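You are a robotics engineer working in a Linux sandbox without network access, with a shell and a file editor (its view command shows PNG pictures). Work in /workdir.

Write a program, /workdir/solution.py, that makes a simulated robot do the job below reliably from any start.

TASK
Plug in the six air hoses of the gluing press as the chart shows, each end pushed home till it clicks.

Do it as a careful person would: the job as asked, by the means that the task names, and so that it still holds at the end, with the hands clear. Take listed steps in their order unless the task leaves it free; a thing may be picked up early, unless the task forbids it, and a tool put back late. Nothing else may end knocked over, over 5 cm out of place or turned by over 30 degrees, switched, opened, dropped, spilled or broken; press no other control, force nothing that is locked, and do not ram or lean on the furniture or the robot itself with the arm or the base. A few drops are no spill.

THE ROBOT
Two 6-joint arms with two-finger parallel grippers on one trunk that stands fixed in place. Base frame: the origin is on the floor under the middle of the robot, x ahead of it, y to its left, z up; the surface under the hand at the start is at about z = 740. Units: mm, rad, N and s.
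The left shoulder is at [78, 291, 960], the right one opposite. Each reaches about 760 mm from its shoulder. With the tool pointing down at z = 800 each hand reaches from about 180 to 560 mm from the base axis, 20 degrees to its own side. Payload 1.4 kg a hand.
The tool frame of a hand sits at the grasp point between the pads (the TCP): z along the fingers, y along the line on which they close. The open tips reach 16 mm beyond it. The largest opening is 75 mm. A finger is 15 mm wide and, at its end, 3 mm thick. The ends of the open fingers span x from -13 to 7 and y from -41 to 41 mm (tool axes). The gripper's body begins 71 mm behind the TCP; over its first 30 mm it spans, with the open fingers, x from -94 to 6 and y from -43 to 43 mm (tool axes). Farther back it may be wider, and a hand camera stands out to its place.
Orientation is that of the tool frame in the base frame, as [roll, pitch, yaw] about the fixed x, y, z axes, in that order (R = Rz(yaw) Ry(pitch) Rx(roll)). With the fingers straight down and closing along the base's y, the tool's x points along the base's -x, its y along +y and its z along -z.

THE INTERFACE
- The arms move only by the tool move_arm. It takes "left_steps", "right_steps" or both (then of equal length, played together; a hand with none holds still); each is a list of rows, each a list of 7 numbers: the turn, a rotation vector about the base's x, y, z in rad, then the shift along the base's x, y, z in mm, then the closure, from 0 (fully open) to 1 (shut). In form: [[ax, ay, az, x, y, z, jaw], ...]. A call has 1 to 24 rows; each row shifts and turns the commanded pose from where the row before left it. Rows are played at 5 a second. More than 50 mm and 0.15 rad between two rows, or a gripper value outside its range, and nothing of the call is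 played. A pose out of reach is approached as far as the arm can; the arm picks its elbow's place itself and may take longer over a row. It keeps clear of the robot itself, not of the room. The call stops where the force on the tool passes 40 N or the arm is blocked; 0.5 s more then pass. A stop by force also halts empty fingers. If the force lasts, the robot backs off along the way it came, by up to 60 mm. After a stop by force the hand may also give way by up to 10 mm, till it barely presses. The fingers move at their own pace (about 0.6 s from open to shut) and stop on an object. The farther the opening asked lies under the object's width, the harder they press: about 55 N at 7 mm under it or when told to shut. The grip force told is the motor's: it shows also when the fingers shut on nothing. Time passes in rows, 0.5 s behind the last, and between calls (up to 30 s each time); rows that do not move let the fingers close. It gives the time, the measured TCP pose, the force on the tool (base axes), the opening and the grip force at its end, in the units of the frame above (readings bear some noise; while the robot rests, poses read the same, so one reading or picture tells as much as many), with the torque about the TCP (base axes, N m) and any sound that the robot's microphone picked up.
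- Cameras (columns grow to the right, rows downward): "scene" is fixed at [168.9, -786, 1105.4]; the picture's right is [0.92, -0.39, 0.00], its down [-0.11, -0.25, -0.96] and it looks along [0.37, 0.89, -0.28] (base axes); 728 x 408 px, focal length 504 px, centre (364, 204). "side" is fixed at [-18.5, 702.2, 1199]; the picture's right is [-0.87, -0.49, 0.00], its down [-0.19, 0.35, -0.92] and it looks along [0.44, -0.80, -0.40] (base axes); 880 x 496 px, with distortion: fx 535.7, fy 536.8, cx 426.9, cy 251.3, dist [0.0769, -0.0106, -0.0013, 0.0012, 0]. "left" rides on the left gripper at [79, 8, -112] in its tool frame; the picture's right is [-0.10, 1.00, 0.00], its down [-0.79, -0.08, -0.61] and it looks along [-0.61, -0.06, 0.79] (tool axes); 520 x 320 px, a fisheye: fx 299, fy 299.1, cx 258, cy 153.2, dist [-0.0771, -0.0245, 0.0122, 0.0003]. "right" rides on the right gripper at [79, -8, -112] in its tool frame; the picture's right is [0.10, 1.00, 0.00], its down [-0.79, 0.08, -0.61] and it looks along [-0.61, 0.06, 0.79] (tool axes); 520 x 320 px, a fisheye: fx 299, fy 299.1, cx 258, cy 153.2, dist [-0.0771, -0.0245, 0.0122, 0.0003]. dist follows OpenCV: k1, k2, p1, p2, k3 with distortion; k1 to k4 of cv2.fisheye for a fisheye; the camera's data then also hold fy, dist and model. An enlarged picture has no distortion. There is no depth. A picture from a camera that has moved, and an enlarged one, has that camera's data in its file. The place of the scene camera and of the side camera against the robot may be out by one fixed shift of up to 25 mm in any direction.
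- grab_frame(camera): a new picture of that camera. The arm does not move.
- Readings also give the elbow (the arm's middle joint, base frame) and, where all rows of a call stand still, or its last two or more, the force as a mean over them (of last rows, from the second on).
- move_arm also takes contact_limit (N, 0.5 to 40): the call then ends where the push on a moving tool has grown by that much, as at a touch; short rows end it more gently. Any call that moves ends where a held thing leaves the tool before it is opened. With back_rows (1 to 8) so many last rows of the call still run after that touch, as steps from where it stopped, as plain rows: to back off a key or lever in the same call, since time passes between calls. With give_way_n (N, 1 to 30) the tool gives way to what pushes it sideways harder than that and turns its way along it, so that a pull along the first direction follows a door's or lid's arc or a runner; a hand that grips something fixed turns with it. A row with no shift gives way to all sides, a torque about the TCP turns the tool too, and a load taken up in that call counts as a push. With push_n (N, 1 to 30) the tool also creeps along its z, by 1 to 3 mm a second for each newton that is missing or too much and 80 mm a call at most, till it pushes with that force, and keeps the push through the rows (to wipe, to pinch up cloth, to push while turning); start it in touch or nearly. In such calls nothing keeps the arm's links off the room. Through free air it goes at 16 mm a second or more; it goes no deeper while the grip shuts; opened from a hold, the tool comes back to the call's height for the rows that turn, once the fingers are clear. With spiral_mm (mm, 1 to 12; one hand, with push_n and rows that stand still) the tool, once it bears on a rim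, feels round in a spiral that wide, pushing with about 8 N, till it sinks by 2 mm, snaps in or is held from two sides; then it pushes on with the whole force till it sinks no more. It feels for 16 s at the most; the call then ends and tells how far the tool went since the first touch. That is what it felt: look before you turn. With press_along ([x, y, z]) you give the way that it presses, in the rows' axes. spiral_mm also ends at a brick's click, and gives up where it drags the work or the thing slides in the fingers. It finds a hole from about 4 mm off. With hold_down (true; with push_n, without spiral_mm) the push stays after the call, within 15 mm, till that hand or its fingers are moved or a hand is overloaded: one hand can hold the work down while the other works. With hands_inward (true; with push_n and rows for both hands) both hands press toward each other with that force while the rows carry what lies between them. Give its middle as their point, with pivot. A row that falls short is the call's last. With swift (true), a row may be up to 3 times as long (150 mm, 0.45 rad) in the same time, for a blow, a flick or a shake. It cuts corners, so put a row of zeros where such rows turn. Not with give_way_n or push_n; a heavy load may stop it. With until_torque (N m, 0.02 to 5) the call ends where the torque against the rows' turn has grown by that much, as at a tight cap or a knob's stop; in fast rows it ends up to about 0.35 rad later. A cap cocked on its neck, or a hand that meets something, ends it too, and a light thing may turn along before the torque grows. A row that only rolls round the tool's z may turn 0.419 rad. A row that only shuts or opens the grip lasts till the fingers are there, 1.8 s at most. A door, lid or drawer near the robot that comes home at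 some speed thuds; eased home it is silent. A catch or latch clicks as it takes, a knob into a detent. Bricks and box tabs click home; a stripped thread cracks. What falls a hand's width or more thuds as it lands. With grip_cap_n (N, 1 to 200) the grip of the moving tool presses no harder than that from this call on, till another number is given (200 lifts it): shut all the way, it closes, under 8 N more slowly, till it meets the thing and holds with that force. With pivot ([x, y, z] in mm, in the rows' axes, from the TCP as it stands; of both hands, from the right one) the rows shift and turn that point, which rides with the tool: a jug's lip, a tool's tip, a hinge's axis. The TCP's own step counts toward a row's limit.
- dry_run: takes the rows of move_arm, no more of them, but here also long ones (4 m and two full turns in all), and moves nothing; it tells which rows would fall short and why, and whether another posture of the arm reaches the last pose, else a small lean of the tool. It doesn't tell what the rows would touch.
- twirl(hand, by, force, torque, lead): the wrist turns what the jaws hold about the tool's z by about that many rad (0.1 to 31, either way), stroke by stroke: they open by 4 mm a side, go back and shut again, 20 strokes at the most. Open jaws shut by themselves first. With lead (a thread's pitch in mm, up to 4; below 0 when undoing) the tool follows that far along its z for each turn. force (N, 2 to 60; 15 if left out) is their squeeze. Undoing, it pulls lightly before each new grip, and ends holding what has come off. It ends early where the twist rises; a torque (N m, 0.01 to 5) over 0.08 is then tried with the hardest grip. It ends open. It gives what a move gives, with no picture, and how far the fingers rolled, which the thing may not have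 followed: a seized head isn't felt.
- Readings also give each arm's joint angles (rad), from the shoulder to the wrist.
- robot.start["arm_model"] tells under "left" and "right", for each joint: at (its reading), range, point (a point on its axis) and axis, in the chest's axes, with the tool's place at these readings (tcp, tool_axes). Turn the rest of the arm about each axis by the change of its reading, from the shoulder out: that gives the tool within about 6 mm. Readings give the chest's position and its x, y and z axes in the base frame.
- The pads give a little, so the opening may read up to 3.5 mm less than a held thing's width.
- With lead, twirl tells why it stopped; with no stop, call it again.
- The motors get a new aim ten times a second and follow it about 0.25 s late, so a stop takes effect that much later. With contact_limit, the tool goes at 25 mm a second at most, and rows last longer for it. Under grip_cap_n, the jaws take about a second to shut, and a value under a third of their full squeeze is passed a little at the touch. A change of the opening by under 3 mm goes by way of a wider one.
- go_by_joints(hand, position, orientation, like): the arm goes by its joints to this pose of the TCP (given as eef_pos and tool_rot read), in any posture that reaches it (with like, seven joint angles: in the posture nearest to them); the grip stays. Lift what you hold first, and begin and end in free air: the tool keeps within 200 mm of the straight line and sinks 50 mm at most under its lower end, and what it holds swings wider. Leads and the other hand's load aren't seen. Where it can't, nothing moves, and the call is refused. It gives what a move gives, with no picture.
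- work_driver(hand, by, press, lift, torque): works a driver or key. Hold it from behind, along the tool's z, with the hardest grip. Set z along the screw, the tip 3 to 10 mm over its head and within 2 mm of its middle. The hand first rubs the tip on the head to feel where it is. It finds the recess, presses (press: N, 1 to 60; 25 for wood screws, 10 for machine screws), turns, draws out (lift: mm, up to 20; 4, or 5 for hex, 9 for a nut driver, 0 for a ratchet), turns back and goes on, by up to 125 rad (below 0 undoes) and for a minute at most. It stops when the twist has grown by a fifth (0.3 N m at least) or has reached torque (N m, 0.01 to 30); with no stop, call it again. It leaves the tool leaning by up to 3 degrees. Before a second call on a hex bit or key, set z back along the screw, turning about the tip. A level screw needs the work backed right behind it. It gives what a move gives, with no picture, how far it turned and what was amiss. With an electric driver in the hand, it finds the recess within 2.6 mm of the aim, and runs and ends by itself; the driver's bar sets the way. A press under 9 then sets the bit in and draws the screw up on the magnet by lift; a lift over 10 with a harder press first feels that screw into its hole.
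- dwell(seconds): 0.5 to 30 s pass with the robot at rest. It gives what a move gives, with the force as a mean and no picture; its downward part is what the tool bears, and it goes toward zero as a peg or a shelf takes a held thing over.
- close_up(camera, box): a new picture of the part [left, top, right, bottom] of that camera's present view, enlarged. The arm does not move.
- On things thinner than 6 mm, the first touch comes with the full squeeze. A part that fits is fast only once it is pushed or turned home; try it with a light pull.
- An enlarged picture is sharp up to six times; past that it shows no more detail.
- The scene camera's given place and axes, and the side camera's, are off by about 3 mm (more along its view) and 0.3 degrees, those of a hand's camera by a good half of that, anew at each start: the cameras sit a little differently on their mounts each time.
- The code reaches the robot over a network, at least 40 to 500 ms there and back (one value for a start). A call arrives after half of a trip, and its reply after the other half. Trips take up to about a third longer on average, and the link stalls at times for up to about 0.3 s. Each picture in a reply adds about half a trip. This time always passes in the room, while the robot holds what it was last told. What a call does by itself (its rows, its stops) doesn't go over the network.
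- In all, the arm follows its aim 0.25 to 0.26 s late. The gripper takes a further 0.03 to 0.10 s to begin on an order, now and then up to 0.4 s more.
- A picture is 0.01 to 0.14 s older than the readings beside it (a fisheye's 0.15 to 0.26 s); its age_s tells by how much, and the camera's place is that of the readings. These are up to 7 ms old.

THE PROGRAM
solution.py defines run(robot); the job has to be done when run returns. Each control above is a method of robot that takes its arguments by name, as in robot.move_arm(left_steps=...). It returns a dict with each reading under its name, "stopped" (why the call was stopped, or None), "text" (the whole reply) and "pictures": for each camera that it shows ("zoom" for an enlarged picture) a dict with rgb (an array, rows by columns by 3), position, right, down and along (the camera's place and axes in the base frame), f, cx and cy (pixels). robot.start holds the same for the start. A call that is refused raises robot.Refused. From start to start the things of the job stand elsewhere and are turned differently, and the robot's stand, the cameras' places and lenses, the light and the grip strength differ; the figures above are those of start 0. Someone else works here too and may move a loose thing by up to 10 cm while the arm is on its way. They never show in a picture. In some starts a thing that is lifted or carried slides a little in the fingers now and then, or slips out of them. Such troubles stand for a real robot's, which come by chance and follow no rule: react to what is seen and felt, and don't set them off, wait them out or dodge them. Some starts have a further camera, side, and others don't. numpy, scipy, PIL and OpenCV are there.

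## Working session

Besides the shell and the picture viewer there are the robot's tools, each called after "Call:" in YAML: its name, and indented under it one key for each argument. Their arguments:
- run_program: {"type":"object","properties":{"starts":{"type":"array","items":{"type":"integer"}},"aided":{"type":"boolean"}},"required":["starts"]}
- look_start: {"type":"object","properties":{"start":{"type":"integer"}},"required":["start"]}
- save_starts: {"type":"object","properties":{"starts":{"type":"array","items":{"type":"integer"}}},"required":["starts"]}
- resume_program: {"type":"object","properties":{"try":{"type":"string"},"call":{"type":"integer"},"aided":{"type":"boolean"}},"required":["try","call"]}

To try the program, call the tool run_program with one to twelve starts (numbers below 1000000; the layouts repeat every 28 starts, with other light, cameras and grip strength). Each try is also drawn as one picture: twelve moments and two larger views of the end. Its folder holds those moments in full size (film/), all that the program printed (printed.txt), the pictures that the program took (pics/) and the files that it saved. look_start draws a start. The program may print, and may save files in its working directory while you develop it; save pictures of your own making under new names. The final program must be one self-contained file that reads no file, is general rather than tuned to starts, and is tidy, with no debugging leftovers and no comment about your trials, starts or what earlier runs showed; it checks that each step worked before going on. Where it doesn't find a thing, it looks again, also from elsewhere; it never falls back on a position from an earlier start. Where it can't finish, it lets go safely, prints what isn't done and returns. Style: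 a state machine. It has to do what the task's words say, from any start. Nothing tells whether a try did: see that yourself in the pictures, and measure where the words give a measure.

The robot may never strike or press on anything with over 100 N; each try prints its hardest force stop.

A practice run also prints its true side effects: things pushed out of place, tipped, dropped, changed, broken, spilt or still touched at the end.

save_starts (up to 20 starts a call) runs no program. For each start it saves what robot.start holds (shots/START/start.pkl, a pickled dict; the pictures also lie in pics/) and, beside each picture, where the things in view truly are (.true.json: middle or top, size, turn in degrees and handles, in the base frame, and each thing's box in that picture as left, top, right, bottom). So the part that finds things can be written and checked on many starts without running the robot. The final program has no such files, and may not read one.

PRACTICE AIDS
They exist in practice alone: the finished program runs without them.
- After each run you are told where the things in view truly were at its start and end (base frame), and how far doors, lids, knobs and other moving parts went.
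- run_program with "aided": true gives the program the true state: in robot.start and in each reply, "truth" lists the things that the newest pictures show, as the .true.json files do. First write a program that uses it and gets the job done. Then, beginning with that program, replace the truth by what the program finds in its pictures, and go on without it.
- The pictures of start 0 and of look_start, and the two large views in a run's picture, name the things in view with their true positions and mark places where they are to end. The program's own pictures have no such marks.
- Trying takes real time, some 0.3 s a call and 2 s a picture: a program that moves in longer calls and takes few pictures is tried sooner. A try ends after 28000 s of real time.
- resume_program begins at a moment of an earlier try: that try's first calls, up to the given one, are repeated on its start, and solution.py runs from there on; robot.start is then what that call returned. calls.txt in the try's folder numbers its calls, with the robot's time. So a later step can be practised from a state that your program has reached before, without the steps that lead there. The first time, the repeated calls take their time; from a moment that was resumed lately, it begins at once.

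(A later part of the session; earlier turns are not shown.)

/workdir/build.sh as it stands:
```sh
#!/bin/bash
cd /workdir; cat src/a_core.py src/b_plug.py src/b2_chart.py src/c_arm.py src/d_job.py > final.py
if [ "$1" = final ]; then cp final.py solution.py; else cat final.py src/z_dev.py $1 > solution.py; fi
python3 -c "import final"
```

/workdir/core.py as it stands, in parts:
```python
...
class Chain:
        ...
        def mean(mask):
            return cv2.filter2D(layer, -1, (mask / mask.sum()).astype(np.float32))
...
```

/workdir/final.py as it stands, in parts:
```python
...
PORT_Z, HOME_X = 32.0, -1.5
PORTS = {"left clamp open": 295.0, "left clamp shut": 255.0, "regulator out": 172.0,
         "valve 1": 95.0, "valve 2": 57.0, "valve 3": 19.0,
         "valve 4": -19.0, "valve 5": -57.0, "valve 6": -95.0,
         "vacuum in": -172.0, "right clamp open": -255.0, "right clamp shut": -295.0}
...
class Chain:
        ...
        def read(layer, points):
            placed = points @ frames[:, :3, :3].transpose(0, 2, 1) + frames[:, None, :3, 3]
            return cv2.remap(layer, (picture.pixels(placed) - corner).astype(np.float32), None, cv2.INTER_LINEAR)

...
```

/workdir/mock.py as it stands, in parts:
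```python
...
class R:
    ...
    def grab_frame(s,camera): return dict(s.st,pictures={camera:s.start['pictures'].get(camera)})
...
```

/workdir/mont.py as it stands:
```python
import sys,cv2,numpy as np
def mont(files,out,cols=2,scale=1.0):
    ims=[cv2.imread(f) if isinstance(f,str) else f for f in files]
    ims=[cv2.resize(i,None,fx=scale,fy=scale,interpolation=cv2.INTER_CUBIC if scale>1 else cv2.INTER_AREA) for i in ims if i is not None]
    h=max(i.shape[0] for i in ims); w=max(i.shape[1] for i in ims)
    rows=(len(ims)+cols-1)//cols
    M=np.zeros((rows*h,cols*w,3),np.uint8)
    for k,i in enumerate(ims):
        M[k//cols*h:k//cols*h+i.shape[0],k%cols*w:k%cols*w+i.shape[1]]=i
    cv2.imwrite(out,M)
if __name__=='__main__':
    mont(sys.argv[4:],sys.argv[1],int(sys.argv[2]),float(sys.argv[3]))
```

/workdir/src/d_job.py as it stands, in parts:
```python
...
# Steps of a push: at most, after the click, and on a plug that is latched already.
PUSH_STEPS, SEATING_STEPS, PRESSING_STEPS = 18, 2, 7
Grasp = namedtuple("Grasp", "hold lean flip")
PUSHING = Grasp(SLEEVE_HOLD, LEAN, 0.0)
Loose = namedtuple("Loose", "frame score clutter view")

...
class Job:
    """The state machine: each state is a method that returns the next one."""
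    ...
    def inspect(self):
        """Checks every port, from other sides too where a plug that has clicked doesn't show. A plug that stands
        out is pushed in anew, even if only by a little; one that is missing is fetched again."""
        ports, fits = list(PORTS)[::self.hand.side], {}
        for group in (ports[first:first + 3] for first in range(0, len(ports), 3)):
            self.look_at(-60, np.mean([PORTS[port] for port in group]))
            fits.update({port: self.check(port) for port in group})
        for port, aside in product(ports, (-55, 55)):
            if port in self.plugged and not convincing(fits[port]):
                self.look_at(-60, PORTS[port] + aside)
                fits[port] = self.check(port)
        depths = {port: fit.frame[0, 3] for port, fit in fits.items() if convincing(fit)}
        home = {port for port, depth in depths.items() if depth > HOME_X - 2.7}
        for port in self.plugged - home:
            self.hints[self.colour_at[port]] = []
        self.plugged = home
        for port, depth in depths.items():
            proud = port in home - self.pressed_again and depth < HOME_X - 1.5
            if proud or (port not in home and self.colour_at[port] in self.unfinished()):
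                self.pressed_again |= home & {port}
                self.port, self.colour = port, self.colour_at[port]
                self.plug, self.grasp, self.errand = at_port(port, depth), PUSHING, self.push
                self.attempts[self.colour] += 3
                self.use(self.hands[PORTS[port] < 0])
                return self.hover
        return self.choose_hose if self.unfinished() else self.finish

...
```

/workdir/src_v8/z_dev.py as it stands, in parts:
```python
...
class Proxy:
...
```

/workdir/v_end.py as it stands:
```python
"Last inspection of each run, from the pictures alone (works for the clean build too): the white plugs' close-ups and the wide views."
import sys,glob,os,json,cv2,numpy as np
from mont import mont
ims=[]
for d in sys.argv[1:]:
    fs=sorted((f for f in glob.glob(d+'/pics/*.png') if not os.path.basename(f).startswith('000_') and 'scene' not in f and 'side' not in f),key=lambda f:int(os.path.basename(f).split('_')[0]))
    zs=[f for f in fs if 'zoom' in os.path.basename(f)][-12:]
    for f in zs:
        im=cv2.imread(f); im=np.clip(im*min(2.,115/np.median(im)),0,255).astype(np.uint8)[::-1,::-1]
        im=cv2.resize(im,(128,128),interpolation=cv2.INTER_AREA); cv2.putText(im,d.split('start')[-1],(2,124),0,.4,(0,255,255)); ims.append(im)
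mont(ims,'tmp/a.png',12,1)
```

```bash
cd /workdir && ls runs | tail -7 && cat > t_dh3.py <<'EOF'
import glob,re,numpy as np,sys
from final import PORTS
R=[]
num=r'(-?\d+\.?\d*)'
def vec(s): return np.array([float(v) for v in re.findall(num,s)])
for f in sorted(sum((glob.glob(p+'/log.txt') for p in sys.argv[1:]),[])):
    t=open(f).read()
    last=t[t.rindex('INSPECT'):]; by={}
    for m in re.finditer(r'fit (\d+) (\w+) \((\S+) (\S+) 32.0 .*?-> \((\S+) (\S+) (\S+) .*?\[\s*(-?\d+)',last):
        k=float(m[4]); v=(int(m[1]),int(m[8]),float(m[5]),float(m[7]))
        if k not in by or v[:2]>by[k][:2]: by[k]=v
    P={}
    for m in re.finditer(r'^PUSH (.*) (\w+) try.*\n(?:  seating (\d)\n)?((?:   .*\n)+)',t,re.M):
        L=[l for l in m[4].splitlines() if ' at [' in l]
        if not any('snap' in l for l in L): continue
        F=np.array([vec(re.findall(r'\[([^\]]*)\]',l)[2]) for l in L])
        P[PORTS[m[1]]]=(int(m[3] or 0),np.linalg.norm(F,axis=1).max(),-F[:,0].min())
    R+=[(by[k][2],*v) for k,v in P.items() if k in by]
    print(f,t.count('INSPECT'),'inspections',t.count('\nPUSH'),'pushes',' '.join('%.1f/%d'%(by[k][2],P[k][0]) for k in sorted(P)))
R=np.array(R)
for n in sorted(set(R[:,1])):
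    q=R[R[:,1]==n]; print(n,len(q),'depth',np.round(np.percentile(q[:,0],[0,10,50,90]),1),'short %.0f%%'%(100*np.mean(q[:,0]<-1.8)),'|F| med/max',np.round(np.percentile(q[:,2],[50,100])),'Fx',np.round(np.percentile(q[:,3],[50,100])))
EOF
python3 t_dh3.py 'runs/030_*'; python3 v_end.py runs/030_*
```

```text
029_start244
030_start252
030_start253
030_start256
030_start258
030_start260
030_start262
runs/030_start252/log.txt 1 inspections 12 pushes -1.0/1 -1.2/1 -1.2/2 -1.0/2 -0.7/1 -1.1/1 -0.7/2 -1.5/2 -1.2/1 -1.2/1 -1.1/2 -1.0/2
runs/030_start253/log.txt 1 inspections 12 pushes -1.0/1 -1.2/1 -1.2/2 -1.7/2 -1.1/1 -1.2/1 -0.9/2 -0.9/2 -1.1/1 -1.0/1 -1.3/2 -1.1/2
runs/030_start256/log.txt 1 inspections 12 pushes -1.0/1 -1.2/1 -1.4/2 -1.1/2 -0.9/1 -1.1/1 -0.9/2 -1.1/2 -1.3/1 -1.3/1 -1.1/2 -1.1/2
runs/030_start258/log.txt 1 inspections 12 pushes -2.1/1 -1.2/1 -1.3/2 -1.1/2 -1.0/1 -1.1/1 -1.0/2 -1.0/2 -2.7/1 -0.8/1 -1.5/2 -1.0/2
runs/030_start260/log.txt 1 inspections 12 pushes -1.2/1 -1.2/1 -1.3/2 -1.1/2 -1.4/1 -1.2/1 -1.0/2 -0.9/2 -1.2/1 -1.3/1 -1.2/2 -1.1/2
runs/030_start262/log.txt 1 inspections 12 pushes -1.3/1 -1.0/1 -1.4/2 -1.0/2 -1.2/1 -1.3/1 -1.0/2 -1.2/2 -1.4/1 -1.3/1 -1.3/2 -1.0/2
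1.0 36 depth [-2.7 -1.4 -1.2 -1. ] short 6% |F| med/max [19. 22.] Fx [16. 19.]
2.0 36 depth [-1.7 -1.4 -1.1 -0.9] short 0% |F| med/max [22. 28.] Fx [18. 22.]
```

View /workdir/tmp/a.png

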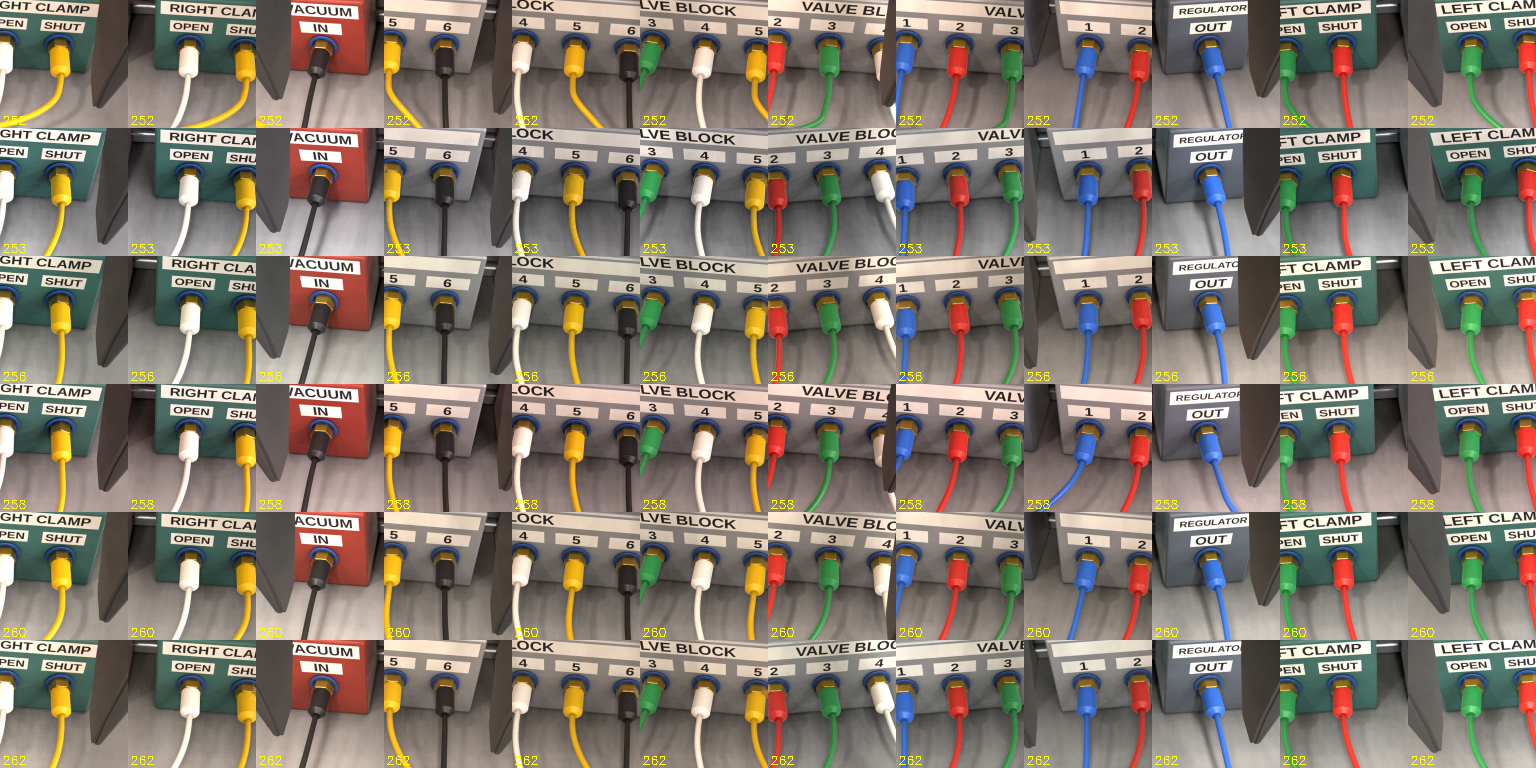

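```bash
cd /workdir && python3 - <<'EOF'
p='src/d_job.py'; s=open(p).read()
def rep(a,b):
    global s
    assert s.count(a)==1,(s.count(a),a); s=s.replace(a,b)
rep('''PUSH_STEPS, SEATING_STEPS, PRESSING_STEPS = 18, 2, 7
''','''PUSH_STEPS, SEATING_STEPS, PRESSING_STEPS = 18, 2, 7
# Where a plug in a port counts as standing out a little, and as not latched.
PROUD_X, UNLATCHED_X = HOME_X - 0.9, HOME_X - 2.7
''')
rep('depth > HOME_X - 2.7}','depth > UNLATCHED_X}')
rep('depth < HOME_X - 1.5','depth < PROUD_X')
open(p,'w').write(s)
EOF
cat > src/x_repress.py <<'EOF'

# experiment: press every plug of a finished job once more
PROUD_X=5
_rc=Job.read_chart
@functools.wraps(_rc)
def read_chart(self):
    r=_rc(self); self.plugged=set(PORTS); return r
Job.read_chart=read_chart
def run(robot):
    p=Proxy(robot); p.start=dict(robot.start); p.start['pictures']={n:robot.grab_frame(camera=n)['pictures'][n] for n in('left','right')}
    Job(p).run()
EOF
./build.sh src/x_repress.py && tail -3 runs/030_start258/calls.txt && sed -n '/def push/,/def finish/p' src/d_job.py
```

```text
601 1145.6 s close_up
602 1146.6 s close_up
603 1149.7 s move_arm
    def pusher(self, port, loose):
        """The hand that can take a plug straight to a port; None if it is hemmed in, hard to grip or out of reach."""
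        relays = self.relays[port]
        if loose.clutter[SLEEVE_HOLD] > 30 + 25 * relays or self.holds_tried[port, "sleeve"] > relays + 1:
            return None
        hands = [hand for hand in self.hands if PORTS[port] * hand.side > -60 and can_take(hand, loose.frame)]
        return max(hands, key=lambda hand: hand.side * (PORTS[port] + 2 * loose.frame[1, 3]), default=None)

    def check(self, port):
        """The fit of the plug that belongs in a port, in an enlarged picture of the last view."""
        return fit_plugged(self.hand.zoom(apply(at_port(port, HOME_X - 1), MIDDLE), 32), self.colour_at[port], port)

    def close_look(self):
        """Where the plug that is to be gripped shows in a new picture, or None."""
        picture, hold = self.hand.look(), self.grasp.hold
        if hold.part == "hose":
            planned = ahead(self.plug, hold.along)
            place = hose_near(picture, self.colour, planned)
            if place is None or (self.tethered(place) and between(place, planned) > NEAR):
                return None
            return ahead(place, -hold.along)
        if in_port(self.plug):
            return self.plug
        fit = fit_lying(self.hand.zoom(apply(self.plug, MIDDLE), 40), self.colour, self.plug)
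        return fit.frame if convincing(fit) else None

    def withdraw(self):
        """Opens the fingers a little and draws them back and up."""
        hand = self.hand
        hand.grip(max(hand.gap + 9, 15))
        back = raised(hand.tool @ pose(position=-20 * Z), 10)
        hand.go(back, raised(back, 40))

    # ---- states

    def get_bearings(self):
        """Each hand looks over its half of the bench, which places the press and the plugs. Where the press
        doesn't show, it looks from other places."""
        for hand in self.hands:
            sightings = 0
            for x, y in product((-130, -60, -190), (230, 90)[::hand.side]):
                picture = self.look_at(x, y * hand.side)
                if picture.sighted:
                    sightings += 1
                    self.note_plugs(picture)
                if sightings == 2:
                    break
            if not sightings:
                print(f"The {hand.name} hand's camera doesn't find the press.")
                return self.finish
        return self.read_chart

    def read_chart(self):
        """Reads the chart in enlarged pictures, from as many places as it takes. The hoses that must change sides
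        are put last, when the others can't be dragged along any more."""
        rows = {}
        vantages = (-235, 370, 0.94), (-235, 320, 1.04), (-160, 350, 0.95)
        for tilt, (x, z, lean), y in product((0, 0.07, -0.07), vantages, (0, -110, 110)):
            hand = self.use(self.hands[y <= 0])
            hand.get_to(facing(x, y, z, lean + tilt), 200)
            chart = find_chart(hand.look())
            if chart is not None:
                rows.update(legible_rows(hand.zoom(apply(chart, CHART_MIDDLE), 215)))
            if len(rows) == len(VALVES) and len({words for row in rows.values() for words in row}) == 2 * len(rows):
                break
        else:
            print("The chart can't be read.")
            return self.finish
        ports = {rows[count][0]: (valve, rows[count][1]) for count, valve in zip(sorted(rows), VALVES)}

        def changes_sides(colour):
            side = np.sign(PORTS[ports[colour][0]])
            return side * np.median([plug[1, 3] for plug in self.hints[colour]] or [0]) < -85

        self.chart = {colour: ports[colour] for colour in sorted(COLOURS, key=changes_sides)}
        self.colour_at = {port: colour for colour in COLOURS for port in ports[colour]}
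        return self.choose_hose

    def choose_hose(self):
        """Takes the next hose with a loose end; one that gives trouble is put off."""
        if not self.unfinished():
            return self.inspect
        self.colour = min(self.unfinished(), key=lambda colour: 3 * self.attempts[colour] // ATTEMPTS)
        self.attempts[self.colour] += 1
        return self.find_ends

    def find_ends(self):
        """Looks for the hose's loose plugs: first where they were seen last, then elsewhere."""
        ports = self.open_ports(self.colour)
        centre = np.median([plug[:2, 3] for plug in self.hints[self.colour]] or [(-110, PORTS[ports[0]])], axis=0)
        elsewhere = sorted(product((-80, -210), (340, 200, 60, -60, -200, -340)),
                           key=lambda place: np.linalg.norm(place - centre))
        found = []
        for count, place in enumerate([centre] + elsewhere):
            for plug in find_plugs(self.look_at(*place), self.colour):
                if all(apart(plug, other.frame) > 12 for other in found):
                    found += filter(None, [self.examine(plug)])
            if len(found) >= len(ports) or (found and count >= 3):
                break
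        found.sort(key=lambda loose: -loose.score)
        self.found = sorted(found[:len(ports)], key=lambda loose: loose.frame[1, 3])
        if found:
            self.hints[self.colour] = [loose.frame for loose in self.found]
        return self.choose_end

    def choose_end(self):
        """A plug that can go straight to a port goes first. Of two, it is the one with the longer way, so that the
        hose doesn't come to lie on its own other plug."""
        ports = self.open_ports(self.colour)
        middle = np.mean([loose.frame[1, 3] for loose in self.found] or [0])
        self.port = max(ports, key=lambda port: abs(PORTS[port] - middle))
        may_lift = len(ports) == 2 and self.lifts[self.colour] < LIFTS
        if may_lift and (not self.found or (self.colour not in self.freed and self.trapped())):
            return self.plan_lift
        if not self.found:
            self.searches[self.colour] += 1
            self.attempts[self.colour] += 2
            return self.inspect if self.searches[self.colour] % 2 else self.plan_fishing
        order = -1 if self.port == ports[-1] else 1
        ports, plugs = ports[::order], self.found[::order]
        for pair in product(ports, plugs):
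            if self.pusher(*pair):
                self.port, self.loose = pair
                return self.plan
        self.loose = plugs[0]
        return self.plan_lift if may_lift and self.relays[self.port] >= 3 else self.plan_relay

    def plan(self):
        """Sends a clear plug straight to its port, if a hand reaches both."""
        hand = self.pusher(self.port, self.loose)
        if not hand:
            return self.plan_relay
        self.use(hand)
        self.plug, self.grasp, self.errand = self.loose.frame, PUSHING, self.carry
        return self.hover

    def plan_relay(self):
        """A plug that is hemmed in or out of reach is first moved to a free spot, by itself or by its hose."""
        plug = self.loose.frame
        options = [(area + 12 * (hold is NUT_HOLD), plug, hold) for hold, area in self.loose.clutter.items()]
        for place, _ in find_hoses(self.loose.view, self.colour):
            way = apply(plug, CONE * X) - place[:3, 3]
            place, length = pointing(place, way), np.linalg.norm(way) - CONE
            bend = max(0.85 - min(place[:3, 0] @ unit(way), plug[:3, 0] @ unit(way)), 0)
            if 42 < length < 200:
                cost = 15 + 0.25 * length + 200 * bend + 60 * self.tethered(place) + 100 * self.shielded(place)
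                options.append((cost, *by_hose(place, min(length, 120))))
        options.sort(key=lambda option: option[0] + 35 * self.holds_tried[self.port, option[2].part]
                     + 50 * self.tries_at(ahead(option[1], option[2].along)))
        return self.choose_way([option[1:] for option in options], plug[:2, 3])

    def plan_fishing(self):
        """A plug that doesn't show is drawn into view by its hose, which is taken by turns where it runs up to the
        press and where it is farthest from its other end."""
        other = at_port(next(port for port in self.chart[self.colour] if port != self.port), CONE)[:3, 3]
        places = [place for aside in (-130, 0, 130) for place, _ in
                  find_hoses(self.look_at(-160, np.clip(other[1] + aside, -380, 380)), self.colour)]
        if self.searches[self.colour] % 4:
            places.sort(key=lambda place: 200 * self.tethered(place) + 100 * self.shielded(place) - place[0, 3])
        else:
            places = [pointing(place, place[:3, 3] - other) for place in places]
            places.sort(key=lambda place: -np.linalg.norm(place[:3, 3] - other))
        options = [by_hose(place, 100) for place in sorted(places[:40], key=self.tries_at)]
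        return self.choose_way(options, (-100, (other[1] + PORTS[self.port]) / 2))

    def choose_way(self, options, place):
        """Chooses a hand, a grasp and a free spot near a place, from where the plug can go to its port."""
        near = np.array([np.clip(place[0], -140, -110), self.side * np.clip(self.side * place[1], 10, 350)])
        spots = free_spots(self.look_at(*near), near, self.side)
        movers = sorted(self.hands, key=lambda hand: -hand.side * place[1])
        ways = [(plug, Grasp(hold, lean, flip), hand) for plug, hold in options
                for lean, flip, hand in product(LEANS[::-1] if hold.part == "hose" else LEANS, (0.0, np.pi), movers)]
        ways = list(islice((way for way in ways if can_take(way[2], *way[:2])), 16))
        for heading, (plug, grasp, hand), spot in product((0, 0.5, -0.5, 1.0, -1.0, 1.6, -1.6), ways, spots):
            if can_take(hand, lying(*spot, heading), grasp, run_up):
                self.use(hand)
                self.plug, self.grasp, self.spot, self.errand = plug, grasp, lying(*spot, heading), self.relay
                return self.hover
        return self.choose_hose

    def plan_lift(self):
        """Chooses a clear place to lift the hose by: far from its plugs, and behind the hoses that are plugged in."""
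        plugs = self.hints[self.colour] or [lying(-100, 0, 0)]
        middle, places = np.mean([apply(plug, -140 * X)[1] for plug in plugs]), []

        def length_to(place):
            return min(min(np.linalg.norm(apply(plug, STEM * X) - place[:3, 3]) for plug in plugs), TIP_TO_TIP / 2)

        def merit(place, shown):
            return length_to(place) - 1.5 * max(place[0, 3] + 260, 0) + 40 * shown - 100 * self.tries_at(place)

        for aside in (0, -110, 110):
            places += find_hoses(self.look_at(-190, np.clip(middle + aside, -380, 380)), self.colour)
            if any(merit(*place) > 130 for place in places):
                break
        places.sort(key=lambda place: -merit(*place))
        lifters = sorted(self.hands, key=lambda hand: hand.side * self.side)
        for (place, _), hand, flip in product(places[:20], lifters, (0.0, np.pi)):
            grasp = Grasp(HOSE_HOLD, BACK_LEAN, flip)
            handy = -2.0 < hand.side * heading_of(grip_on(place, grasp)) < 1.2 and can_take(hand, place, grasp)
            if (handy and length_to(place) > 50
                    and all(hand.can_reach(goal, leeway=40) for goal in way_up(hand, place))):
                self.use(hand)
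                self.plug, self.grasp, self.errand = place, grasp, self.lift
                self.hanging = TIP_TO_TIP - max(length_to(place), 120)
                return self.hover
        self.lifts[self.colour] += 1
        return self.choose_end

    def hover(self):
        """Looks again from close by at what is to be gripped, and follows it if it lies elsewhere."""
        hand, hold = self.hand, self.grasp.hold
        self.tried_at[self.colour].append(ahead(self.plug, hold.along))
        hand.set_gap(NARROW + 10)
        for _ in range(3):
            if not hand.get_to(above(grip_on(self.plug, self.grasp)), TRAVEL_Z):
                break
            seen = self.close_look()
            if seen is None:
                self.doubts[self.colour] += 1
                return self.choose_hose if self.doubts[self.colour] % 3 else self.pick_up
            near = between(ahead(seen, hold.along), ahead(self.plug, hold.along)) < NEAR
            if hand.can_reach(grip_on(seen, self.grasp), leeway=8):
                self.plug = seen
            if near:
                return self.pick_up
            if self.plug is not seen:
                break
        return self.choose_hose

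    def pick_up(self):
        """Grips, and draws the plug back so that a hose that lies on its front slides off."""
        hand, hold = self.hand, self.grasp.hold
        goal = grip_on(self.plug, self.grasp)
        self.holds_tried[self.port, hold.part] += 1
        hand.set_gap(hold.opening)
        unloaded = hand.force[2]
        arrived = hand.go(raised(goal, 30), raised(goal, 16), pace=15)
        if not arrived or (hand.force[2] > unloaded + 6 and hand.tool[2, 3] > goal[2, 3] + 20):
            hand.go(above(goal))
            return self.choose_hose
        hand.settle(raised(goal, 16))
        hand.touch_down(goal[2, 3] - (7 if apply(self.plug, hold.along * X)[2] < RADIUS + 2 else 1))
        hand.grip(SHUT)
        if not self.holding():
            self.withdraw()
            return self.choose_hose
        short = apply(inv(self.plug), goal[:3, 3]) - apply(inv(self.plug), hand.tool[:3, 3])
        self.held = inv(goal) @ self.plug @ pose(position=short * [1, 0, 1])
        self.hints[self.colour] = [plug for plug in self.hints[self.colour] if apart(plug, self.plug) > 20]
        self.misses, self.aimed = 0, inv(hand.tool) @ self.plug
        if in_port(self.plug):
            return self.errand
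        drawn = drawn_back(self.plug, hold) @ inv(self.aimed)
        hand.go(raised(drawn, 5), raised(drawn, 35), pace=15, **self.gently)
        return self.snag() if hand.stopped else self.errand

    def relay(self):
        """Lays the plug down on the chosen spot so that the hose trails straight behind it."""
        hand, hold = self.hand, self.grasp.hold
        self.relays[self.port] += 1
        arrived = (hand.go(aloft(hand.tool, hold), **self.gently)
                   and hand.travel(aloft(run_up(self.spot, hold) @ inv(self.held), hold), 0, **self.gently)
                   and hand.go(raised(self.spot @ inv(self.held), 10), **self.gently))
        return self.let_go if arrived else self.snag()

    def let_go(self):
        """Sets down what the fingers hold."""
        hand = self.hand
        if self.held is not None:
            plug = hand.tool @ self.held
            if self.holding():
                plug = lying(min(plug[0, 3], -60), plug[1, 3], heading_of(plug))
                goal = plug @ inv(self.held)
                if hand.tool[2, 3] > goal[2, 3] + 25 or hand.tool[0, 3] > goal[0, 3] + 10:
                    hand.go(raised(goal, min(hand.tool[2, 3] - goal[2, 3], 100)), raised(goal, 20), pace=20)
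                hand.touch_down(goal[2, 3] - 3)
            else:
                print(f"The {self.colour} hose has slipped out of the fingers.")
            self.hints[self.colour].append(plug)
            self.held = None
            self.withdraw()
        return self.choose_hose

    def lift(self):
        """Draws the hose up from under the others till it hangs free; where it catches, it gives slack and tries
        again from the side."""
        hand, catches = self.hand, 0
        self.lifts[self.colour] += 1
        self.relays.clear()
        self.holds_tried.clear()
        path = way_up(hand, self.plug) + [dangling(hand, *LAYING_LINE[0], HANGING_Z)]
        while path and self.holding():
            if hand.go(path[0], **self.gently) and between(hand.kept_clear(path[0]), hand.tool) < 14:
                path.pop(0)
                continue
            catches += 1
            if catches > 3:
                hand.go(dangling(hand, *self.plug[:2, 3], 150), pace=20)
                return self.snag()
            x, y, z = hand.tool[:3, 3]
            hand.go(dangling(hand, x, y, max(z - 70, 50)), dangling(hand, x, y + 40 * (-1) ** catches, max(z - 50, 60)))
        return self.let_go if path else self.lay_down

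    def lay_down(self):
        """Lays the hanging hose on top of the others."""
        hand = self.hand
        hand.rest(2)
        self.hints[self.colour] = [lying(-140, 0, 0)]
        self.freed.add(self.colour)
        if not hand.go(*way_down(hand, self.hanging), pace=14):
            return self.let_go
        self.held = None
        self.withdraw()
        hand.go(dangling(hand, -235, -60 * hand.side, 130, 0.8))
        return self.choose_hose

    def carry(self):
        """Brings the plug before its port; a long way is taken high, so that the hose sweeps nothing along."""
        hand, goal = self.hand, at_port(self.port, -45, rise=8) @ inv(self.held)
        height = np.clip(0.6 * abs(goal[1, 3] - hand.tool[1, 3]), 70, 150)
        arrived = hand.travel(goal, height, **self.gently)
        if not self.holding():
            return self.let_go
        return self.line_up if arrived else self.snag()

    def line_up(self):
        """Measures how the plug sits in the fingers; one that sits badly is laid down and taken anew."""
        hand = self.hand
        if not (hand.go(at_port(self.port, -29, rise=1) @ inv(self.held)) and self.holding()):
            return self.let_go
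        hand.look()
        if np.linalg.norm(hand.force) > 7 + 3 * self.snags[self.colour]:
            return self.snag()
        expected = hand.tool @ self.held
        fit = best_fit(hand.zoom(apply(expected, MIDDLE), 22), self.colour,
                       [expected @ pose(position=y * Y) for y in (-2.5, 0, 2.5)], [.25, .04, .02, 1.5, 1.2, 2.5])
        tilt = (inv(expected) @ fit.frame)[2, 0]
        sits_badly = abs(tilt) > 0.13 or fit.brass < 0.08 or (self.misses and hand.gap < 13.4)
        if self.misses >= 3 or (sits_badly and self.relays[self.port] < 3):
            return self.take_anew
        plain_tilt = tilt - np.clip(tilt, -0.05, 0.05)
        tip = apply(fit.frame, MIDDLE) + (STEM - MIDDLE[0]) * (expected[:3, 0] + plain_tilt * Z)
        self.aimed = ahead(inv(hand.tool) @ pose(expected[:3, :3], tip), -STEM)
        return self.push

    def take_anew(self):
        """Backs away from the port with the plug and looks for a spot to lay it down."""
        near = np.array([-110, PORTS[self.port]])
        self.hand.go(at_port(self.port, -50, rise=20) @ inv(self.held))
        self.hand.travel(vantage(*near) @ pose(turn(0.3 * Y)), TRAVEL_Z, **self.gently)
        self.spot = lying(*free_spots(self.hand.look(), near, self.side)[0], 0)
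        return self.relay

    def push(self):
        """Steers the plug along the port's axis in short steps, making up for the arm's give, till it clicks,
        and a little further to the port's bottom."""
        hand = self.hand
        start, forward = hand.told, hand.survey.press()[:3, 0]
        commanded, depth = np.zeros(6), (hand.tool @ self.aimed)[0, 3]
        aside, rise = (0.0, 0.8, -0.8)[self.misses], 1.0 * (depth < -14)
        count, last = 0, PRESSING_STEPS if self.port in self.plugged else PUSH_STEPS
        while count < last:
            step = step_to(hand.told, hand.reading_for(at_port(self.port, depth, aside, rise) @ inv(self.aimed)))
            step *= 0.55 if count and depth < -14 else 0.9
            step[3:] += 4.5 * forward
            commanded += step
            went_on = hand.play([step / 2] * 2)
            count += 1
            if hand.clicked:
                self.plugged.add(self.port)
                last = count + SEATING_STEPS
            lag = commanded - step_to(start, hand.told)
            depth, _, height = (hand.tool @ self.aimed)[:3, 3]
            missed = depth < -10 and (lag[3:] @ forward > 17 or (depth > -16 and height < PORT_Z - 3.5))
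            if missed or not went_on or np.linalg.norm(lag[3:]) > 48:
                break
        if went_on:
            hand.play([-lag / 4] * 4)
        if hand.clicked or self.port in self.plugged:
            self.plugged.add(self.port)
            self.held = None
            self.withdraw()
            return self.choose_hose
        self.misses += 1
        hand.go(pose(position=-22 * X) @ hand.tool, pace=10)
        return self.line_up

    def inspect(self):
        """Checks every port, from other sides too where a plug that has clicked doesn't show. A plug that stands
        out is pushed in anew, even if only by a little; one that is missing is fetched again."""
        ports, fits = list(PORTS)[::self.hand.side], {}
        for group in (ports[first:first + 3] for first in range(0, len(ports), 3)):
            self.look_at(-60, np.mean([PORTS[port] for port in group]))
            fits.update({port: self.check(port) for port in group})
        for port, aside in product(ports, (-55, 55)):
            if port in self.plugged and not convincing(fits[port]):
                self.look_at(-60, PORTS[port] + aside)
                fits[port] = self.check(port)
        depths = {port: fit.frame[0, 3] for port, fit in fits.items() if convincing(fit)}
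        home = {port for port, depth in depths.items() if depth > UNLATCHED_X}
        for port in self.plugged - home:
            self.hints[self.colour_at[port]] = []
        self.plugged = home
        for port, depth in depths.items():
            proud = port in home - self.pressed_again and depth < PROUD_X
            if proud or (port not in home and self.colour_at[port] in self.unfinished()):
                self.pressed_again |= home & {port}
                self.port, self.colour = port, self.colour_at[port]
                self.plug, self.grasp, self.errand = at_port(port, depth), PUSHING, self.push
                self.attempts[self.colour] += 3
                self.use(self.hands[PORTS[port] < 0])
                return self.hover
        return self.choose_hose if self.unfinished() else self.finish

    def finish(self):
```

Call:
resume_program:
  try: "030_start258"
  call: 603

```text
start 258: the program ran to its end; ended at 1953 s after 549 calls; force stops 0; side effects: none; picture: runs/031_start258/film.png
truly, at the start (base frame, mm): yellow air hose middle [284.0, 261.0, 743.0]; yellow hose plug middle [392.0, 334.0, 747.0], turned -68.0 degrees; yellow hose plug middle [413.0, 285.0, 747.0], turned -68.0 degrees; blue air hose middle [284.0, 166.0, 743.0]; blue hose plug middle [413.0, 182.0, 747.0], turned -95.0 degrees; blue hose plug middle [409.0, 128.0, 747.0], turned -95.0 degrees; green air hose middle [366.0, 91.0, 743.0]; green hose plug middle [496.0, 107.0, 747.0], turned -95.0 degrees; green hose plug middle [491.0, 53.0, 747.0], turned -95.0 degrees; black air hose middle [328.0, -153.0, 743.0]; black hose plug middle [423.0, -63.0, 747.0], turned -63.0 degrees; black hose plug middle [450.0, -109.0, 747.0],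 turned -59.0 degrees; red air hose middle [325.0, -198.0, 744.0]; red hose plug middle [450.0, -166.0, 747.0], turned -84.0 degrees; red hose plug middle [454.0, -217.0, 747.0], turned -90.0 degrees; white air hose middle [290.0, -341.0, 743.0]
truly, at the end (base frame, mm): yellow air hose middle [414.0, -189.0, 758.0]; yellow hose plug middle [526.0, -67.0, 771.0], turned -89.0 degrees; yellow hose plug middle [526.0, -305.0, 771.0], turned -91.0 degrees; blue air hose middle [429.0, 151.0, 758.0]; blue hose plug middle [526.0, 85.0, 772.0], turned -90.0 degrees; blue hose plug middle [526.0, 162.0, 772.0], turned 92.0 degrees; green air hose middle [423.0, 157.0, 754.0]; green hose plug middle [526.0, 285.0, 771.0], turned -90.0 degrees; green hose plug middle [526.0, 9.0, 772.0], turned -92.0 degrees; black air hose middle [401.0, -148.0, 752.0]; black hose plug middle [526.0, -105.0, 771.0], turned -90.0 degrees; black hose plug middle [526.0, -182.0, 772.0], turned -90.0 degrees; red air hose middle [408.0, 151.0, 760.0]; red hose plug middle [526.0, 47.0, 772.0], turned 88.0 degrees; red hose plug middle [526.0, 245.0, 771.0], turned 90.0 degrees; white air hose middle [413.0, -148.0, 756.0]
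```

```bash
cd /workdir && cat runs/031_start258/printed.txt; cat > t_dh4.py <<'EOF'
import re,sys,numpy as np
t=open(sys.argv[1]+'/log.txt').read()
for part in t.split('\nINSPECT')[1:]:
    by={}
    for m in re.finditer(r'fit (\d+) (\w+) \((\S+) (\S+) 32.0 .*?-> \((\S+) (\S+) (\S+) .*?\[\s*(-?\d+)',part):
        k=float(m[4]); v=(int(m[1]),int(m[8]),float(m[5]),float(m[7]))
        if k not in by or v[:2]>by[k][:2]: by[k]=v
    p=re.search(r'^PUSH (.*) try',part,re.M)
    print(' '.join('%5.1f'%by[k][2] for k in sorted(by)),'->',p and p[1])
EOF
python3 t_dh4.py runs/031_start258; grep -A12 '^PUSH' runs/031_start258/log.txt | cut -c1-150 | head -56
```

```text
 -1.0  -1.2  -1.3  -1.0  -1.2  -1.1  -0.9  -1.0  -2.8  -0.8  -1.5  -1.1 -> right clamp shut yellow
 -1.2  -1.2  -1.4  -1.1  -1.1  -1.1  -0.9  -1.1  -2.8  -0.9  -1.6  -1.1 -> right clamp open white
 -2.7  -2.6  -1.2  -1.1  -1.1  -1.1  -1.0  -1.1  -2.8  -0.9  -1.5  -1.0 -> vacuum in black
 -2.8  -2.5  -2.4  -1.1  -1.0  -1.2  -0.9  -1.1  -2.8  -0.8  -1.6  -1.1 -> valve 6 black
 -2.7  -2.5  -2.3  -1.7  -1.0  -1.1  -0.9  -1.1  -2.8  -1.0  -1.5  -1.1 -> valve 5 yellow
 -2.4  -2.4  -2.2  -2.0  -2.4  -1.1  -1.0  -1.0  -2.8  -0.9  -1.6  -1.1 -> valve 4 white
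 -2.4  -2.5  -2.3  -1.8  -2.3  -0.9  -1.0  -1.0  -2.7  -0.9  -1.6  -1.1 -> valve 3 green
 -2.2  -2.5  -2.3  -2.0  -2.4  -1.0  -0.8  -1.1  -2.7  -0.8  -1.5  -1.0 -> left clamp open green
 -2.5  -2.5  -2.1  -1.7  -2.5  -0.9  -0.8  -1.1  -2.8  -1.0  -1.5  -2.1 -> left clamp shut red
 -2.3  -2.3  -2.3  -1.9  -2.4  -0.9  -0.9  -1.1  -2.7  -0.9  -2.5  -2.1 -> regulator out blue
 -2.5  -2.4  -2.2  -1.8  -2.4  -1.0  -0.9  -1.2  -2.7  -1.9  -2.4  -2.2 -> valve 1 blue
 -2.3  -2.3  -2.2  -1.9  -2.4  -0.9  -0.8  -1.0  -1.8  -2.0  -2.5  -2.2 -> valve 2 red
 -2.5  -2.4  -2.3  -1.9  -2.4  -0.9  -0.9  -0.9  -1.9  -1.9  -2.4  -2.2 -> None
PUSH right clamp shut yellow try 3 t=1245 n=49 
   50 1246s r 2 [ 0.   0.  -0.   4.5 -0.1  0. ] at [ -25.8 -295.    41. ] F [-10.6   0.9   9.5] gap 12.6   
   51 1247s r 2 [-0.1 -0.9 -0.1  4.3 -0.3  0.4] at [ -25.1 -295.2   40.5] F [-10.6  -0.4  13.1] gap 12.5   
   52 1249s r 2 [-0.2 -1.1  0.1  4.2 -0.1  0.8] at [ -25.2 -294.9   39.8] F [-13.    0.9  15.8] gap 12.5   
   53 1250s r 2 [-0.1 -1.1 -0.1  4.2 -0.4  1.5] at [ -24.8 -294.7   38. ] F [-20.2   0.4  21.1] gap 12.5   
   54 1251s r 2 [-0.1 -1.1 -0.   4.2 -0.6  3.2] at [ -24.5 -295.    38.3] F [-19.4   0.7  18.9] gap 12.5   
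   55 1252s r 2 [-0.1 -1.2  0.   4.2 -0.3  2.9] at [ -24.5 -295.7   38. ] F [-19.1   0.   22. ] gap 12.5   
   56 1254s r 2 [-0.1 -0.8  0.1  4.3  0.3  3.1] at [ -23.9 -294.5   37.9] F [-22.5   0.   20.7] gap 12.5   
   57 1255s r 4 [  0.7   7.4  -0.  -27.3   2.2 -15.3] at [ -25.7 -294.2   38.5] F [-4.8  0.3  9.1] gap 12.5   SHORT
   58 1257s r 1 [0. 0. 0. 0. 0. 0.] at [ -24.9 -294.5   38.9] F [-1.1  0.4  1.5] gap 21.3   
   59 1258s r 3 [ -0.   -0.    0.  -13.    0.4  65.6] at [ -36.5 -295.   101.6] F [-0.8  0.1 -1.1] gap 21.3   
CHOOSE_HOSE right clamp shut yellow try 3 t=1258 n=59 
INSPECT right clamp shut yellow try 3 t=1258 n=59 
--
PUSH right clamp open white try 3 t=1304 n=91 
   92 1305s r 2 [ 0.   0.  -0.   4.5 -0.1 -0. ] at [ -27.8 -253.8   42.3] F [-6.8  0.   5.3] gap 14.3   
   93 1306s r 2 [ 0.1 -0.6  0.1  4.3 -0.3  0.1] at [ -27.6 -255.2   41.1] F [-10.9   0.5  11.5] gap 14.3   
   94 1307s r 2 [ 0.1 -1.2  0.1  4.2  0.9  1.3] at [ -27.3 -255.6   38.9] F [-13.   -0.9  16.3] gap 14.3   
   95 1309s r 2 [ 0.  -1.2 -0.   4.2  1.3  3.3] at [ -27.2 -254.6   39.3] F [-14.2  -0.8  13.5] gap 14.3   
   96 1310s r 2 [ 0.  -1.1 -0.1  4.2  0.4  2.9] at [ -27.  -254.3   39.2] F [-12.6   0.2  13.6] gap 14.3   
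   97 1311s r 2 [ 0.2 -0.9 -0.   4.2  0.1  3.1] at [ -26.7 -254.8   39.5] F [-15.2  -1.1  12.1] gap 14.3   
   98 1312s r 2 [ 0.1 -1.1  0.   4.2  0.5  2.8] at [ -26.4 -253.5   39.2] F [-16.   -0.4  13.6] gap 14.3   
   99 1314s r 4 [ -0.7   7.6   0.1 -27.8  -2.2 -16.8] at [ -27.8 -255.5   39.3] F [-5.9  0.8  5.7] gap 14.3   SHORT
   100 1315s r 1 [0. 0. 0. 0. 0. 0.] at [ -26.8 -255.1   39. ] F [-0.7 -0.3  1.5] gap 23.4   
   101 1317s r 3 [  0.    0.    0.  -13.1   0.6  65.5] at [ -39.3 -253.6  103.5] F [ 0.2  0.1 -1.4] gap 23.4   
CHOOSE_HOSE right clamp open white try 3 t=1317 n=101 
INSPECT right clamp open white try 3 t=1317 n=101 
--
PUSH vacuum in black try 3 t=1362 n=133 
   134 1363s r 2 [ 0.   0.   0.   4.5 -0.1  0. ] at [ -25.5 -172.7   39.4] F [-8.2 -1.4  7.2] gap 14.4   
   135 1365s r 2 [ 0.2 -0.7  0.   4.4  0.5  0.3] at [ -25.  -172.9   38.2] F [-13.4  -2.1  14.6] gap 14.4   
   136 1366s r 2 [ 0.5 -1.3 -0.1  4.3  0.6  1.4] at [ -24.8 -173.4   37.5] F [-13.6  -0.9  16.9] gap 14.4   
   137 1367s r 2 [ 0.4 -0.9 -0.1  4.3  1.1  2. ] at [ -24.5 -173.2   36.7] F [-19.2  -0.5  19.3] gap 14.4   
   138 1368s r 2 [ 0.4 -1.2  0.   4.3  1.   2.7] at [ -24.4 -173.4   36.6] F [-17.4  -1.   19.6] gap 14.4   
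   139 1370s r 2 [ 0.4 -1.2 -0.1  4.3  1.1  2.9] at [ -24.2 -173.2   36.1] F [-20.1  -1.3  20.7] gap 14.4   
   140 1371s r 2 [ 0.2 -1.  -0.1  4.3  1.   3.2] at [ -23.7 -173.    36.5] F [-22.9  -3.4  19.7] gap 14.4   
   141 1372s r 4 [ -2.4   7.3   0.4 -27.9  -6.3 -15.7] at [ -25.4 -173.2   36.5] F [-6.3  0.1  7.6] gap 14.4   SHORT
   142 1374s r 1 [0. 0. 0. 0. 0. 0.] at [ -24.4 -173.7   36.7] F [-0.6 -0.3  1.7] gap 23.7   
   143 1375s r 3 [  0.    0.   -0.  -13.3   0.4  65.3] at [ -36.1 -173.5   99.2] F [-0.2 -0.2 -1.3] gap 23.7   
CHOOSE_HOSE vacuum in black try 3 t=1375 n=143 
INSPECT vacuum in black try 3 t=1375 n=143 
--
PUSH valve 6 black try 6 t=1421 n=175 
   176 1422s r 2 [ 0.  -0.  -0.   4.5 -0.1  0. ] at [-25.7 -95.   41.1] F [-6.7 -0.6  3.6] gap 14.5   
   177 1424s r 2 [ 0.3 -0.5  0.1  4.4  0.2  0.3] at [-25.  -95.6  40.6] F [-10.9  -1.2   9.5] gap 14.5   
   178 1425s r 2 [ 0.4 -1.  -0.1  4.3  0.8  0.8] at [-24.7 -96.2  39.9] F [-12.1  -1.3  12.8] gap 14.5   
   179 1426s r 2 [ 0.3 -1.  -0.1  4.3  1.3  1.4] at [-24.5 -96.   39.1] F [-16.7  -2.1  15.8] gap 14.5   
   180 1428s r 2 [ 0.4 -1.1 -0.2  4.3  1.2  2.1] at [-24.4 -95.9  38.7] F [-14.1  -0.7  16.8] gap 14.5   
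   181 1429s r 2 [ 0.5 -0.9 -0.3  4.3  1.1  2.5] at [-24.  -96.1  38.3] F [-16.1  -0.6  17.5] gap 14.5   
   182 1430s r 2 [ 0.6 -1.2 -0.2  4.3  1.2  2.9] at [-23.8 -96.1  38.2] F [-19.8  -2.8  17. ] gap 14.5   
   183 1432s r 4 [ -3.1   7.    1.1 -27.9  -7.1 -13.5] at [-25.9 -95.4  38.7] F [-2.9 -0.9  6.1] gap 14.5   SHORT
   184 1433s r 1 [0. 0. 0. 0. 0. 0.] at [-25.1 -95.4  38.7] F [-2.   0.   1.3] gap 23.5   
   185 1434s r 3 [  0.    0.1  -0.  -13.1   0.4  65.4] at [-36.5 -95.9 100.9] F [ 0.  -0.3 -1.2] gap 23.5   
CHOOSE_HOSE valve 6 black try 6 t=1434 n=185 
INSPECT valve 6 black try 6 t=1434 n=185 
--
```

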